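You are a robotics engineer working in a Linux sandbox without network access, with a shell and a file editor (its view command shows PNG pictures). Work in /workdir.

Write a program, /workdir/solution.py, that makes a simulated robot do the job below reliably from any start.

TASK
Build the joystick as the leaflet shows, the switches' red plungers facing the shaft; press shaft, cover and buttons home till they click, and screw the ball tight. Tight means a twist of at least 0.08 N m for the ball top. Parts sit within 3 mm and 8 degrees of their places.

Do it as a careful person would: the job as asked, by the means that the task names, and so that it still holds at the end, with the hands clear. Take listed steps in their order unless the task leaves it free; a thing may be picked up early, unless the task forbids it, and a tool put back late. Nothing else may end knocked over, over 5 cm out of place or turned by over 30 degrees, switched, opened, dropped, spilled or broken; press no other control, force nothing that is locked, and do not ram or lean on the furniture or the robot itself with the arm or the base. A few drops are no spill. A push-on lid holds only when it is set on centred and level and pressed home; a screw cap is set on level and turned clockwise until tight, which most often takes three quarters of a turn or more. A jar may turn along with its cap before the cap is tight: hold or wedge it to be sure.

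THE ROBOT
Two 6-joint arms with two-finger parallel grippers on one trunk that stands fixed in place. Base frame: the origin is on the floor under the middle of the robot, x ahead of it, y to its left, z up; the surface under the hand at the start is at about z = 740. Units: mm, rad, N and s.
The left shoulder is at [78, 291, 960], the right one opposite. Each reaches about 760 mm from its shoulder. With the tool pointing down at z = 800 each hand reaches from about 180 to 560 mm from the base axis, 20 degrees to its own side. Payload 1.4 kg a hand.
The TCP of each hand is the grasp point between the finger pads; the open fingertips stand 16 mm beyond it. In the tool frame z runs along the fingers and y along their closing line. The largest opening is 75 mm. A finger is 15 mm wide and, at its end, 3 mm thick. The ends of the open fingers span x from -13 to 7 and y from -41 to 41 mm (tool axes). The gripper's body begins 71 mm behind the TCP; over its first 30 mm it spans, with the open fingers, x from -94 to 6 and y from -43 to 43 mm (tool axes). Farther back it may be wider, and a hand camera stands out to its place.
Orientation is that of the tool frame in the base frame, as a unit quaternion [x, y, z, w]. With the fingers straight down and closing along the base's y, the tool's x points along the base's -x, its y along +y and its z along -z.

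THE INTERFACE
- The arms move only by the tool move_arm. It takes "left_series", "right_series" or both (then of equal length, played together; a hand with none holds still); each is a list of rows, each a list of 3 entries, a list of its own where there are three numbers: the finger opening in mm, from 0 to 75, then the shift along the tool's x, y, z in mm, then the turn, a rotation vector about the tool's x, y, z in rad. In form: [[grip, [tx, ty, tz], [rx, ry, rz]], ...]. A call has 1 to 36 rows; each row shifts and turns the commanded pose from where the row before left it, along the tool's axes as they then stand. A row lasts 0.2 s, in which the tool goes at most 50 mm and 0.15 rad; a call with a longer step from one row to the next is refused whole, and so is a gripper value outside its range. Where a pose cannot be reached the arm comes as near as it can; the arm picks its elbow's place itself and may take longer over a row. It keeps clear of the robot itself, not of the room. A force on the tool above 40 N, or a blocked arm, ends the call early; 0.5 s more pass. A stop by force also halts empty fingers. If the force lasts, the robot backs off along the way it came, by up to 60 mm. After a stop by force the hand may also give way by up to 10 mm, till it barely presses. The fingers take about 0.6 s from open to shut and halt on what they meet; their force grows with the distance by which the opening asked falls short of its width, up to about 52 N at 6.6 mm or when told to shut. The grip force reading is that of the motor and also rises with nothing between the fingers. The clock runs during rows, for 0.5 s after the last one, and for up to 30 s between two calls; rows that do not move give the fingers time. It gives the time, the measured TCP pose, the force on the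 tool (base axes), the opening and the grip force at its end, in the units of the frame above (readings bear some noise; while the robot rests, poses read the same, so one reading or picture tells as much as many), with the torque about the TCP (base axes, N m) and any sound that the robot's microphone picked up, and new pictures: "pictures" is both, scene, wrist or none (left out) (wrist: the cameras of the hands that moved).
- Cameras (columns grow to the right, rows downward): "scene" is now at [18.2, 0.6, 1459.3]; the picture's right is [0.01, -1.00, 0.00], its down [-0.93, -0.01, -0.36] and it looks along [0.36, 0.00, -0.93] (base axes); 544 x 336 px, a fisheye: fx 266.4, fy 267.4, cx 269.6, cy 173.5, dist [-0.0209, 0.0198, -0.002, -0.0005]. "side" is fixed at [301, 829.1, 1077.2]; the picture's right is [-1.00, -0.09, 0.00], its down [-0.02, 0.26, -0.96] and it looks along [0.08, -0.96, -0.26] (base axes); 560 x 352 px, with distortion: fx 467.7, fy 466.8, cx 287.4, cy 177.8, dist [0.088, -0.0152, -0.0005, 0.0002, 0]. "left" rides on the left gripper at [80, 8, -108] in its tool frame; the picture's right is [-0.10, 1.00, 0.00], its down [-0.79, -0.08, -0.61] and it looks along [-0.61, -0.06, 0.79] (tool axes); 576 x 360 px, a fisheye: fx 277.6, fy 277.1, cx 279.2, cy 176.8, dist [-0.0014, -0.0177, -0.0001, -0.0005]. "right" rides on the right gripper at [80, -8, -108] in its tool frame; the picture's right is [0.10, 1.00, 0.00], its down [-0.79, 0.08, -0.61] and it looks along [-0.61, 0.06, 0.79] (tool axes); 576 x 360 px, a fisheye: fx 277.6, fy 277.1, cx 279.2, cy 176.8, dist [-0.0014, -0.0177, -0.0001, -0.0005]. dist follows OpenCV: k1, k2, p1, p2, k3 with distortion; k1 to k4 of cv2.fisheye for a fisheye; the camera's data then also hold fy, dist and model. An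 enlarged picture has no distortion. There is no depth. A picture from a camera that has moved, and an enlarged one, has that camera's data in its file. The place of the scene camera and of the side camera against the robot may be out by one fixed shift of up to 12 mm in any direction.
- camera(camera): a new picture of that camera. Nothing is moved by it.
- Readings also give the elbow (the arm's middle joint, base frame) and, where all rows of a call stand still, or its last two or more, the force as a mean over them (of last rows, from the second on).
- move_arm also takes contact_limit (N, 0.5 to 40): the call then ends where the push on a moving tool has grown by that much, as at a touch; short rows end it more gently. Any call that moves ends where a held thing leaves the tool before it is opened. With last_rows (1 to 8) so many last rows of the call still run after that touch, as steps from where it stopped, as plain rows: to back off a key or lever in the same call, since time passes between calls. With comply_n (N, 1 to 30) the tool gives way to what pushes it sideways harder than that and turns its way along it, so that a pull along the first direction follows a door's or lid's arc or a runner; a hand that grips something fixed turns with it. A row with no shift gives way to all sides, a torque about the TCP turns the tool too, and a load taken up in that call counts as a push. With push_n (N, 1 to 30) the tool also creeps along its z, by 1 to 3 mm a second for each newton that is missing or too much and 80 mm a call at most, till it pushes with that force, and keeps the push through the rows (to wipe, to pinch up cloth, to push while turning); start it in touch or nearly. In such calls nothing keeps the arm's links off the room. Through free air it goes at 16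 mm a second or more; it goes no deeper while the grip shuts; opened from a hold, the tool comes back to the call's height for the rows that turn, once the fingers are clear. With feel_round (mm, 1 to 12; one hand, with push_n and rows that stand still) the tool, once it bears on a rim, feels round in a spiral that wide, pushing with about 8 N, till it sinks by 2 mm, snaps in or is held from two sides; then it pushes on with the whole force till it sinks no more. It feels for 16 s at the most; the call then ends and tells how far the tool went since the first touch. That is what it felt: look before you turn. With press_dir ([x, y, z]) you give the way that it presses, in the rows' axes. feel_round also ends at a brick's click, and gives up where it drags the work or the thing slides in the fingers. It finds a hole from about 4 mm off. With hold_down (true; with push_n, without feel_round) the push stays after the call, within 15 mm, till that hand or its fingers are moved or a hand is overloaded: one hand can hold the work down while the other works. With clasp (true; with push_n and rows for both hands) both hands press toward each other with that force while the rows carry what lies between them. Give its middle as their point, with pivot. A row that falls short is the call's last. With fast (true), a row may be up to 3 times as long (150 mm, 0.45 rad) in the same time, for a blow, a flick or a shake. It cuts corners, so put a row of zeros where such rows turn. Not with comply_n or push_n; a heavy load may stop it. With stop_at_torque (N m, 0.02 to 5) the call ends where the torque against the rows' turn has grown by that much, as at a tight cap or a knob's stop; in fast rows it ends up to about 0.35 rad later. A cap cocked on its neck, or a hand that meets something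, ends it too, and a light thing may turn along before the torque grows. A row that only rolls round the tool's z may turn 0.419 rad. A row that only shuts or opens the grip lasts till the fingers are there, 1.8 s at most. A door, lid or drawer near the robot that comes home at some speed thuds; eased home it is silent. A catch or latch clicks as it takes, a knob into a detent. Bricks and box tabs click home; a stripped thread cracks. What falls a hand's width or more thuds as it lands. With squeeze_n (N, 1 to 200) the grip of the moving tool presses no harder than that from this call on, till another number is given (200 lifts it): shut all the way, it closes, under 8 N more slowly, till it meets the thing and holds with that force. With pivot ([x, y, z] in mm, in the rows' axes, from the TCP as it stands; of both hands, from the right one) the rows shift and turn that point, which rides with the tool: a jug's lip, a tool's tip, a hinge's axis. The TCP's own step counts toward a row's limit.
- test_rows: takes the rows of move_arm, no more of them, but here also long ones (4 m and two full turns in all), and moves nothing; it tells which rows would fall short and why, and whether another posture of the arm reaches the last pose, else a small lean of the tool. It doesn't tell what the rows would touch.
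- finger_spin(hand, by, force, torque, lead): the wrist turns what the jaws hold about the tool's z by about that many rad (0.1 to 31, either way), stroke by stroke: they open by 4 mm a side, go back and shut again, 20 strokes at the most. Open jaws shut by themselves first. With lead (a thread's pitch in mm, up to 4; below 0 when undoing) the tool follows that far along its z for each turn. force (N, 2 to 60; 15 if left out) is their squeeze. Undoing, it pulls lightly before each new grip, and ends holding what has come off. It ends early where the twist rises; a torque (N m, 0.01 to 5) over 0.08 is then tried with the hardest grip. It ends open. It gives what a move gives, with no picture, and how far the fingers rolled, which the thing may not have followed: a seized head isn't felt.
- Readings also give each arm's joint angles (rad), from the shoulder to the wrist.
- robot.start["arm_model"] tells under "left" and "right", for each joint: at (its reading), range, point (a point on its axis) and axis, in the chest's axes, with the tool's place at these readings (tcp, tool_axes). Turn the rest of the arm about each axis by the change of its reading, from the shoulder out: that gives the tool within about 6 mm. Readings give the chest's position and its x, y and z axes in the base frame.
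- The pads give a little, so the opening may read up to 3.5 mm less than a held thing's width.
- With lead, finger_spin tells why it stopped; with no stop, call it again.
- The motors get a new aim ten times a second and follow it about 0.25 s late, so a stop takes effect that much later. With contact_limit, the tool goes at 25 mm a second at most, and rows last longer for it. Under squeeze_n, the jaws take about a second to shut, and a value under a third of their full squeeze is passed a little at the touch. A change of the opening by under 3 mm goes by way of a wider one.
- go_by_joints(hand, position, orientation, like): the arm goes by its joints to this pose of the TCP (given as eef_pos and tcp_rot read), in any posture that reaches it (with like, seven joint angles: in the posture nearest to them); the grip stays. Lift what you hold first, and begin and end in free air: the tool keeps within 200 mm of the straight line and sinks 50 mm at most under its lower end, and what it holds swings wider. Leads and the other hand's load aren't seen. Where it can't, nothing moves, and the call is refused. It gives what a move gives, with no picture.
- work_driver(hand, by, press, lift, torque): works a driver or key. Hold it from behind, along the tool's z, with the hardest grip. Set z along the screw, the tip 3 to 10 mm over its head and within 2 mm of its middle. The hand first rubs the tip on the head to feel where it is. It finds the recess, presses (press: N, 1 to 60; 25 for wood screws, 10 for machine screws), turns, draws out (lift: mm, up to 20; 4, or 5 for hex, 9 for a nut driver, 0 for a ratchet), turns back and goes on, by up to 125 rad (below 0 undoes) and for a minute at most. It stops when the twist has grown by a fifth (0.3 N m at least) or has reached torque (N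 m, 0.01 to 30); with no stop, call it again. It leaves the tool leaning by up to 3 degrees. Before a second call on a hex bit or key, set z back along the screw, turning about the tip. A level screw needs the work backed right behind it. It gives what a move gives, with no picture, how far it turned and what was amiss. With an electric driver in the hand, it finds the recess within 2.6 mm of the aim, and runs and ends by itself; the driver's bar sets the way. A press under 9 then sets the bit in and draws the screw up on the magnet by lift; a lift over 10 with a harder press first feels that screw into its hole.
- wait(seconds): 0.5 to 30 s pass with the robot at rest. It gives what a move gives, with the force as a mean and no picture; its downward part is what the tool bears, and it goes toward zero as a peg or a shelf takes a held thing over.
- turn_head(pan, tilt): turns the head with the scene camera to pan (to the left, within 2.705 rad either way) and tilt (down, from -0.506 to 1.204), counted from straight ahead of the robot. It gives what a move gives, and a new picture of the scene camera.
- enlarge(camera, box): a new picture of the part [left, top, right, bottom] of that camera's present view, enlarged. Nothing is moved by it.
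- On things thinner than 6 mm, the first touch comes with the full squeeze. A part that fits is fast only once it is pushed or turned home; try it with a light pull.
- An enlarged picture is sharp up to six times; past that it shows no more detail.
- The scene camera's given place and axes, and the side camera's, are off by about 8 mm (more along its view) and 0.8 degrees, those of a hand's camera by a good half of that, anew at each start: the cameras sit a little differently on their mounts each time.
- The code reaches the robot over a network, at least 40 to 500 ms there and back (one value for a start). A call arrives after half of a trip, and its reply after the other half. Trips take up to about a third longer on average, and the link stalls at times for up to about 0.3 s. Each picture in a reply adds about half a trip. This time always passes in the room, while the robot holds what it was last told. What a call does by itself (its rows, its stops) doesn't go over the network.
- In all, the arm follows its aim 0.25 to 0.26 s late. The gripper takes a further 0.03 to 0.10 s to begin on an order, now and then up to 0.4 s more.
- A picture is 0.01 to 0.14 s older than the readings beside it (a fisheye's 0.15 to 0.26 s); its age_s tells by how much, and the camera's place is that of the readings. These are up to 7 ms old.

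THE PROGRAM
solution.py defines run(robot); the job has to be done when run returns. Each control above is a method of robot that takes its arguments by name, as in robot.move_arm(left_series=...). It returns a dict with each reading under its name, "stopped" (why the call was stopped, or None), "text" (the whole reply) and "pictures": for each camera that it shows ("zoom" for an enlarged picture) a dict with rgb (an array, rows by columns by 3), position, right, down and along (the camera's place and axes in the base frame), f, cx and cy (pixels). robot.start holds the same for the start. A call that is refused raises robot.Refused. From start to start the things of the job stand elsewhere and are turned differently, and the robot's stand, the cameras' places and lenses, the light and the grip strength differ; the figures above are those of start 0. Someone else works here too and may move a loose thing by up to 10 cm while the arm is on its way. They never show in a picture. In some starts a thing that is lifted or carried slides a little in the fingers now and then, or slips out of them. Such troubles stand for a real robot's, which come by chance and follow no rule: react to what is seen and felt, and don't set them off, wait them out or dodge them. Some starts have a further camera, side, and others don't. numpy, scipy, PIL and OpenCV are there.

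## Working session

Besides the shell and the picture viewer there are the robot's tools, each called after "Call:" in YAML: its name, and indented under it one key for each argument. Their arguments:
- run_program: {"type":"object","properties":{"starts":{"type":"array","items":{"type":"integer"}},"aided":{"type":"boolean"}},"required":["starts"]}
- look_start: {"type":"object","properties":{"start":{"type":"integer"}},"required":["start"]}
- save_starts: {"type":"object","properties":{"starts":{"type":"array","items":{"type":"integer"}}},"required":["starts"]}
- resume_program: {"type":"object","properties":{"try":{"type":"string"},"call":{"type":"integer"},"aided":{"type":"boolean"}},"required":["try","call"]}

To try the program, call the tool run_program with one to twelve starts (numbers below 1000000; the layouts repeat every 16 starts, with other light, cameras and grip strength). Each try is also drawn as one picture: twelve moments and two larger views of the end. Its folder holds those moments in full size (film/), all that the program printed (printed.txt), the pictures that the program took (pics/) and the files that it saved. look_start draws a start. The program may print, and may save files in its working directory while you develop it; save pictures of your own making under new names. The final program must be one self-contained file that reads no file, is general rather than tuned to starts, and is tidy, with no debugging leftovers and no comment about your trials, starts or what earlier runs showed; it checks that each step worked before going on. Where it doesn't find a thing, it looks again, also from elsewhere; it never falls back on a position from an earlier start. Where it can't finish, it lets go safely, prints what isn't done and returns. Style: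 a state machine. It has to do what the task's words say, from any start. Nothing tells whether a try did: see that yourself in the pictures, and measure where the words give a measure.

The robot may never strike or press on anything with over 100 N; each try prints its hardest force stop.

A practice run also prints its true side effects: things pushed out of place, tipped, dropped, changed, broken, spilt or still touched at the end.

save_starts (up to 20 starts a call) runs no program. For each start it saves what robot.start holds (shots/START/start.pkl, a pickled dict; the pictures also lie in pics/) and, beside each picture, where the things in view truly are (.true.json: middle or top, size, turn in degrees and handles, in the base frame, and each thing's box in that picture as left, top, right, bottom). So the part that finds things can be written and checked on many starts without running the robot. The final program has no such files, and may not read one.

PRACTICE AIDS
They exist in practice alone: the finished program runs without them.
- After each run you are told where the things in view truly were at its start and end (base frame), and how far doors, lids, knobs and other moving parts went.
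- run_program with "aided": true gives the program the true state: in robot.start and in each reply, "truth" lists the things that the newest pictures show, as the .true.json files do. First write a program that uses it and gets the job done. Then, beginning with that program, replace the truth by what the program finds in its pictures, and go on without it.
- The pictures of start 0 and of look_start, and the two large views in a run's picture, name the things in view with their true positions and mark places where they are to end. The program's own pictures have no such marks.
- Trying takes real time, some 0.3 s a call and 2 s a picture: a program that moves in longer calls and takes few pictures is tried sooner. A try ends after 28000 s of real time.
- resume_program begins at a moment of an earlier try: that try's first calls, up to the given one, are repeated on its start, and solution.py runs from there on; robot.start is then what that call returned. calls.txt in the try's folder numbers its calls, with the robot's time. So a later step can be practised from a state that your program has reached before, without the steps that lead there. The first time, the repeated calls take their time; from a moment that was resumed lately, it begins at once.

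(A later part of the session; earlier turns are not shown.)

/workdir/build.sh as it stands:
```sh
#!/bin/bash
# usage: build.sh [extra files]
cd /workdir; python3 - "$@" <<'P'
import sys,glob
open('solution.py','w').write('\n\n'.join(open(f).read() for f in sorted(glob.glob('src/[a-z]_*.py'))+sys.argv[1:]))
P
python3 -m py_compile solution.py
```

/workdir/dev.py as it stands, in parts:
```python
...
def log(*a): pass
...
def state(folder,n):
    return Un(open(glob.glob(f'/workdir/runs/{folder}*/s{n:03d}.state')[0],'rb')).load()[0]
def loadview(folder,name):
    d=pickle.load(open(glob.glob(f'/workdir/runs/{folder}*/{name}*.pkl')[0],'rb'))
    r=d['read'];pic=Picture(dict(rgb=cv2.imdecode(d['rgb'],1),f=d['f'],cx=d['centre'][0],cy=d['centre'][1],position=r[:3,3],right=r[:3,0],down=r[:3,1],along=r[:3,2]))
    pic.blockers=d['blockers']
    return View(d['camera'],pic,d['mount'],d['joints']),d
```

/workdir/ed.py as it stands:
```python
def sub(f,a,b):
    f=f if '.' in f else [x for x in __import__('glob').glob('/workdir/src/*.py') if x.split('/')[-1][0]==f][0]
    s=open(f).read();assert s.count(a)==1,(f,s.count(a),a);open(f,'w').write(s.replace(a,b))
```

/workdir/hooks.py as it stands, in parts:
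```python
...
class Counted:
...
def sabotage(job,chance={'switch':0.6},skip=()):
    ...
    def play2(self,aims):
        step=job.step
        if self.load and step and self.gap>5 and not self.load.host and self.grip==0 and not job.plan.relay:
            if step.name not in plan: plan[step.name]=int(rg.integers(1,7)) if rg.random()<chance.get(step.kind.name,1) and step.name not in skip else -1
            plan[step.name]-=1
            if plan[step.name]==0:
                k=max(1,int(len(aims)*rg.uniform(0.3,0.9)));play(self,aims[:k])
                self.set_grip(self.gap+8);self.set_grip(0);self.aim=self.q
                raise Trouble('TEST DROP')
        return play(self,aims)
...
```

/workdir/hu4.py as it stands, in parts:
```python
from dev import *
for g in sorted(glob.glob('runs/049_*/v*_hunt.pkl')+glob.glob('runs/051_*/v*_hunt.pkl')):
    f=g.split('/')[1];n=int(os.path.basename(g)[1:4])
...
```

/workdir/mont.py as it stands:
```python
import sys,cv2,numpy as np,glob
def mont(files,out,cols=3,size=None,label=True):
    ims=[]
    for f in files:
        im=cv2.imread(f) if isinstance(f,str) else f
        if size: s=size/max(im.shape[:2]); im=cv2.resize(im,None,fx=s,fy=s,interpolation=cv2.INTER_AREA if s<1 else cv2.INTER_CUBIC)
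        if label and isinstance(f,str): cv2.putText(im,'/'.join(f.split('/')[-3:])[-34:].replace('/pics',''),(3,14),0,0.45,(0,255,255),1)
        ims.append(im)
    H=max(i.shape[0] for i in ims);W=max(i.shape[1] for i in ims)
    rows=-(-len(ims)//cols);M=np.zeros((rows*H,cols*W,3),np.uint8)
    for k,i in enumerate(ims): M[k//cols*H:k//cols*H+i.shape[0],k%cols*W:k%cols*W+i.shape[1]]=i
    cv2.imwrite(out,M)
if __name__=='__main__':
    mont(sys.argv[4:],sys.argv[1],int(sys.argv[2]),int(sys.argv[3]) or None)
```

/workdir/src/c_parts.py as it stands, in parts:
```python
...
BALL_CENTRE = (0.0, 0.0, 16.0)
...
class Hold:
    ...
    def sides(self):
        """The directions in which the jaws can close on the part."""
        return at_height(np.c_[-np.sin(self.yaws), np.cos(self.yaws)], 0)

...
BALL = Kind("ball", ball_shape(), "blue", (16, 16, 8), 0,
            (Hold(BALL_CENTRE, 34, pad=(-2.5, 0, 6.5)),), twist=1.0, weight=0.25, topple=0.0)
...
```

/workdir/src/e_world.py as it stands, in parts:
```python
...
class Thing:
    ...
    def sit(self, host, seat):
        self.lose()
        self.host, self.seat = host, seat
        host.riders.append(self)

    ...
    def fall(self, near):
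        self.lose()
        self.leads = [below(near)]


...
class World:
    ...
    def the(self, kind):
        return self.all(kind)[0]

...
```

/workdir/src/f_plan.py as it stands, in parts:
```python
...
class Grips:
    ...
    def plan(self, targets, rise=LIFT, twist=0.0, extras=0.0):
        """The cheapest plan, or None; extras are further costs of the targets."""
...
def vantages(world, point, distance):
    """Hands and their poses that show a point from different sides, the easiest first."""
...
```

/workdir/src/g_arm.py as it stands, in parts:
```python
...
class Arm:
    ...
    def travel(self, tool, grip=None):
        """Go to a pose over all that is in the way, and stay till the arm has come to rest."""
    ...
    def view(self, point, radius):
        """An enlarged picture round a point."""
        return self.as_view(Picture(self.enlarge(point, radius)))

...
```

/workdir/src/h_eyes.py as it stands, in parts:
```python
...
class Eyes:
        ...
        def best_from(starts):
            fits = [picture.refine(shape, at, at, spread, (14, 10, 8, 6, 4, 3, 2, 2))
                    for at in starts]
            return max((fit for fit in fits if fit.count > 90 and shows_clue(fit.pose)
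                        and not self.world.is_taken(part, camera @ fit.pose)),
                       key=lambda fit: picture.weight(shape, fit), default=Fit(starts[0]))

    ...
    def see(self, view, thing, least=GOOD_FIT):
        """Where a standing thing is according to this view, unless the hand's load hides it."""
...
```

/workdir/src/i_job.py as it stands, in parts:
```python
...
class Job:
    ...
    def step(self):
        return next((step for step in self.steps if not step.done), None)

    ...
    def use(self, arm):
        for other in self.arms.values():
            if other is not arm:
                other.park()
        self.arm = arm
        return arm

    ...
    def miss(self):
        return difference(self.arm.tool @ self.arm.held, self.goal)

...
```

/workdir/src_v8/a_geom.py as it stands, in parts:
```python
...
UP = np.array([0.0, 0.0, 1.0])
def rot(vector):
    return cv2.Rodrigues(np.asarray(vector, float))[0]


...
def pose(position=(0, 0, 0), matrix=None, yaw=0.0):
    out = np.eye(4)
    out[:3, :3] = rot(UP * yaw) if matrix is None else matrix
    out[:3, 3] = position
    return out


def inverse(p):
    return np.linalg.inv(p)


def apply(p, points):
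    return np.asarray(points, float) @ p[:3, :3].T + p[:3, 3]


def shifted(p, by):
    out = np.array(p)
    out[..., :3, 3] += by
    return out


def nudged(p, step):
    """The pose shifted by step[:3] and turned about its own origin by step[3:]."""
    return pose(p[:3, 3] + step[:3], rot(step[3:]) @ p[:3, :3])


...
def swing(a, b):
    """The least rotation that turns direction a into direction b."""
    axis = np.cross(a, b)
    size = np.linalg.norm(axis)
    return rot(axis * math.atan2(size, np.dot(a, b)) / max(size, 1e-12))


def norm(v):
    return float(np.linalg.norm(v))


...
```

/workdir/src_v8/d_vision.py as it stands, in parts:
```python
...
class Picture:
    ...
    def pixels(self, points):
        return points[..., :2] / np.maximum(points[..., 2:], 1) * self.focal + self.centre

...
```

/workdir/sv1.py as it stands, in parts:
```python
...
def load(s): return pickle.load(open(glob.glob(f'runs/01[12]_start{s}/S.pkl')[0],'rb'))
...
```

```bash
cd /workdir && python3 - <<'P'
from ed import sub
sub('h','''        jolts = np.diag([2.5] * 3 + [0.1 * bool(kind.topple)] * 3)
        fit = best_from([nudged(fit.pose, jolt) for jolt in (np.zeros(6), *jolts, *-jolts)])
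''','''        for size in (2, 1):
            jolts = size * np.diag([2.5] * 3 + [0.1 * bool(kind.topple)] * 3)
            fit = best_from([nudged(fit.pose, jolt) for jolt in (np.zeros(6), *jolts, *-jolts)])
''')
P
cat > hu6.py <<'P'
from dev import *
ims=[]
for g in sorted(glob.glob('runs/049_*/v*_hunt.pkl')+glob.glob('runs/049_start24[68]/v*_see.pkl')):
    f=g.split('/')[1];d=pickle.load(open(g,'rb'))
    if d['a'][0]!='ball' or d['a'][2 if 'hunt' in g else 1]<0.6: continue
    v,d=loadview(f,os.path.basename(g)[:-4]);p=v.picture;c=apply(d['poses'][0],BALL_CENTRE);x,y=p.pixels(c[None])[0];r=p.focal*21/c[2]
    im=cv2.resize(cv2.getRectSubPix(p.rgb[...,::-1].copy(),(int(2*r),int(2*r)),(float(x),float(y))),(120,120));cv2.putText(im,f[-3:]+' '+os.path.basename(g)[1:4],(2,10),0,0.4,(0,255,255));ims.append(im)
ims=ims[:30]+[ims[0]*0]*(-len(ims[:30])%10);cv2.imwrite('/tmp/m.png',np.vstack([np.hstack(ims[k:k+10]) for k in range(0,len(ims),10)]))
P
python3 hu6.py
```

```text
(no output)
```

View /tmp/m.png

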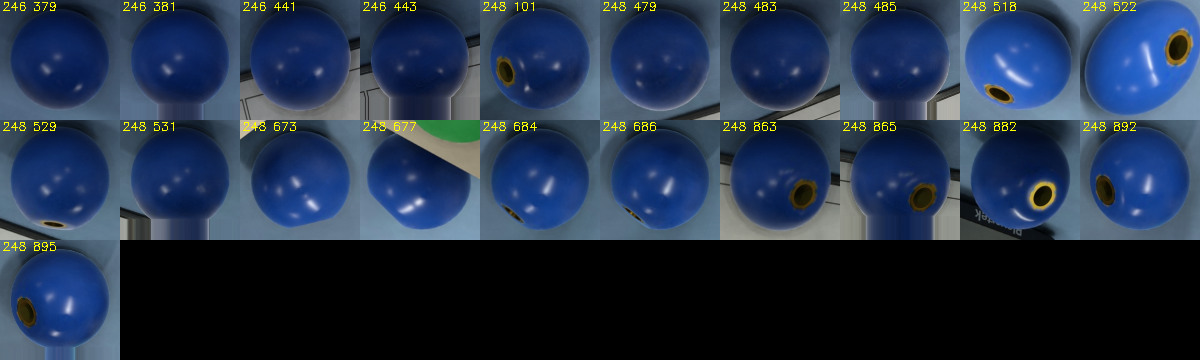

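```bash
cd /workdir && python3 - <<'P'
from ed import sub
sub('h','''    def see_load(self, arm, view):''','''    def see_ball_axis(self, view, ball):
        """Where the ball's top points, going by its brass insert; None if that does not show."""
        camera, picture = self.world.camera(view), view.picture
        centre = apply(self.see(view, ball), BALL_CENTRE)
        normals = directions(math.pi, 0.04)
        normals = normals[normals @ (camera[:3, 3] - centre) > 0.3 * norm(camera[:3, 3] - centre)]
        points = apply(inverse(self.world.camera(view)), centre + BALL_CENTRE[2] * normals)
        red, _, blue = picture.values_at(points, picture.rgb).astype(float).T
        brass = normals[red > 1.6 * blue + 8]
        if len(brass) > 40 and norm(brass.mean(0)) > 0.93:
            return -brass.mean(0) / norm(brass.mean(0))
        return None

    def see_load(self, arm, view):''')
sub('h','''            columns, rows = picture.pixels(marks).round().clip(0, picture.size - 1).astype(int).T
            return coloured[rows, columns].any()
''','''            return picture.values_at(marks, coloured).any()
''')
sub('d','''    def refine(self, shape, start''','''    def values_at(self, points, image):
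        """What an image of this picture's size holds where these points show."""
        columns, rows = self.pixels(points).round().clip(0, self.size - 1).astype(int).T
        return image[rows, columns]

    def refine(self, shape, start''')
sub('c','''        z = np.arange(1, math.cos(self.topple) - 1e-6, -(step / self.reach) ** 2 / (2 * math.pi))
        a, out = np.arange(len(z)) * math.pi * (3 - math.sqrt(5)), np.sqrt(np.abs(1 - z * z))
        return [swing(UP, axis) @ rot(UP * turn)
                for axis in np.c_[out * np.cos(a), out * np.sin(a), z]
''','''        return [swing(UP, axis) @ rot(UP * turn)
                for axis in directions(self.topple, step / self.reach)
''')
sub('a','''def hidden(points''','''def directions(widest, step):
    """Unit vectors about `step` apart that lean from the upright by no more than `widest`."""
    z = np.arange(1, math.cos(widest) - 1e-6, -step ** 2 / (2 * math.pi))
    a, out = np.arange(len(z)) * math.pi * (3 - math.sqrt(5)), np.sqrt(np.abs(1 - z * z))
    return np.c_[out * np.cos(a), out * np.sin(a), z]


def hidden(points''')
sub('i','''            part.sit(self.base, shifted(seat, UP * max(0, miss[2] - step.drop)))
        return self.choose
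''','''            part.sit(self.base, shifted(seat, UP * max(0, miss[2] - step.drop)))
        return self.inspect_ball if part.kind is BALL and not part.host else self.choose

    def inspect_ball(self):
        """Only its insert shows how a fallen ball lies, so look for that from several sides."""
        ball = self.world.the(BALL)
        for hand, tool in islice(vantages(self.world, apply(ball.pose, BALL_CENTRE), 70), 5):
            arm = self.use(self.arms[hand])
            with suppress(Trouble):
                arm.travel(tool, 75)
                axis = self.eyes.see_ball_axis(arm.view(apply(ball.pose, BALL_CENTRE), 35), ball)
                log("axis", None, [], axis, self.ball_axis)  #D
                if axis is not None:
                    self.ball_axis = axis
                    break
        if self.ball_axis[2] < math.cos(BALL_SETTLES):
            ball.pose = (pose(apply(ball.pose, BALL_CENTRE), swing(UP, self.ball_axis))
                         @ inverse(pose(BALL_CENTRE)))
        self.ball_axis = UP
        return self.choose
''')
sub('i','''            with suppress(Trouble):
                arm.travel(tool, 75)
                axis''','''            arm.travel(tool, 75)
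            with suppress(Trouble):
                axis''')
sub('i','''        self.turned, self.torques = 0.0, []
''','''        self.turned, self.torques = 0.0, []
        self.ball_axis = UP  # as the ball was last set down
''')
sub('i','''        part.fall(apply(self.plan.target, part.kind.middle))
''','''        part.fall(apply(self.plan.target, part.kind.middle))
        if part.kind is BALL:
            self.ball_axis = self.plan.target[:3, 2]
''')
sub('i','''TIGHT = 0.17''','''BALL_SETTLES = 0.3  # rad of lean from which the ball rocks back onto its flat
TIGHT = 0.17''')
P
cat > hu6.py <<'P'
from dev import *
for f,n in [('049_start248',n) for n in (479,518,522,529,673,677,684,863,865,882,892,895)]+[('049_start246',441)]:
    v,d=loadview(f,f'v{n}_');s=max(int(x[-9:-6]) for x in glob.glob(f'runs/{f}/s???.state') if int(x[-9:-6])<n);job=state(f,s);w=job.world
    job.eyes.see=lambda v,b:w.camera(v)@d['poses'][0]
    a=job.eyes.see_ball_axis(v,None);print(n,None if a is None else (round(math.acos(a[2])*57.3),round(math.atan2(a[1],a[0])*57.3)),end='; ')
P
python3 hu6.py; sed -n '/^def swing/,/^$/p' src/a_geom.py; grep -n "== seek" runs/049_start248/printed.txt | tail -4; cat > go1.py <<'P'
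def run(robot):
    global R
    R=Counted(robot);job=Job(R);sabotage(job,dict(switch=0.2,shaft=0.3,ring=0.3,cover=0.25,button=0.3,sleeve=0.3,ball=0.8))
    job.run(job.prepare)
    print(' '*3000)
P
sed -i 's/int(rg.integers(1,7))/int(rg.integers(1,6))/' hooks.py; ./build.sh hooks.py go1.py
```

```text
479 None; 518 (159, -160); 522 (157, -162); 529 (164, -163); 673 None; 677 None; 684 None; 863 (130, -23); 865 (130, -22); 882 (128, 9); 892 (129, 9); 895 (130, 10); 441 None; def swing(a, b):
    """The least rotation that turns direction a into direction b."""
    axis = np.cross(a, b)
    size = np.linalg.norm(axis)
    return rot(axis * math.atan2(size, np.dot(a, b)) / max(size, 1e-12))

337:== seek call 430 clock 657 real 656
411:== seek call 511 clock 804 real 809
553:== seek call 659 clock 1093 real 1156
700:== seek call 829 clock 1413 real 1558
```

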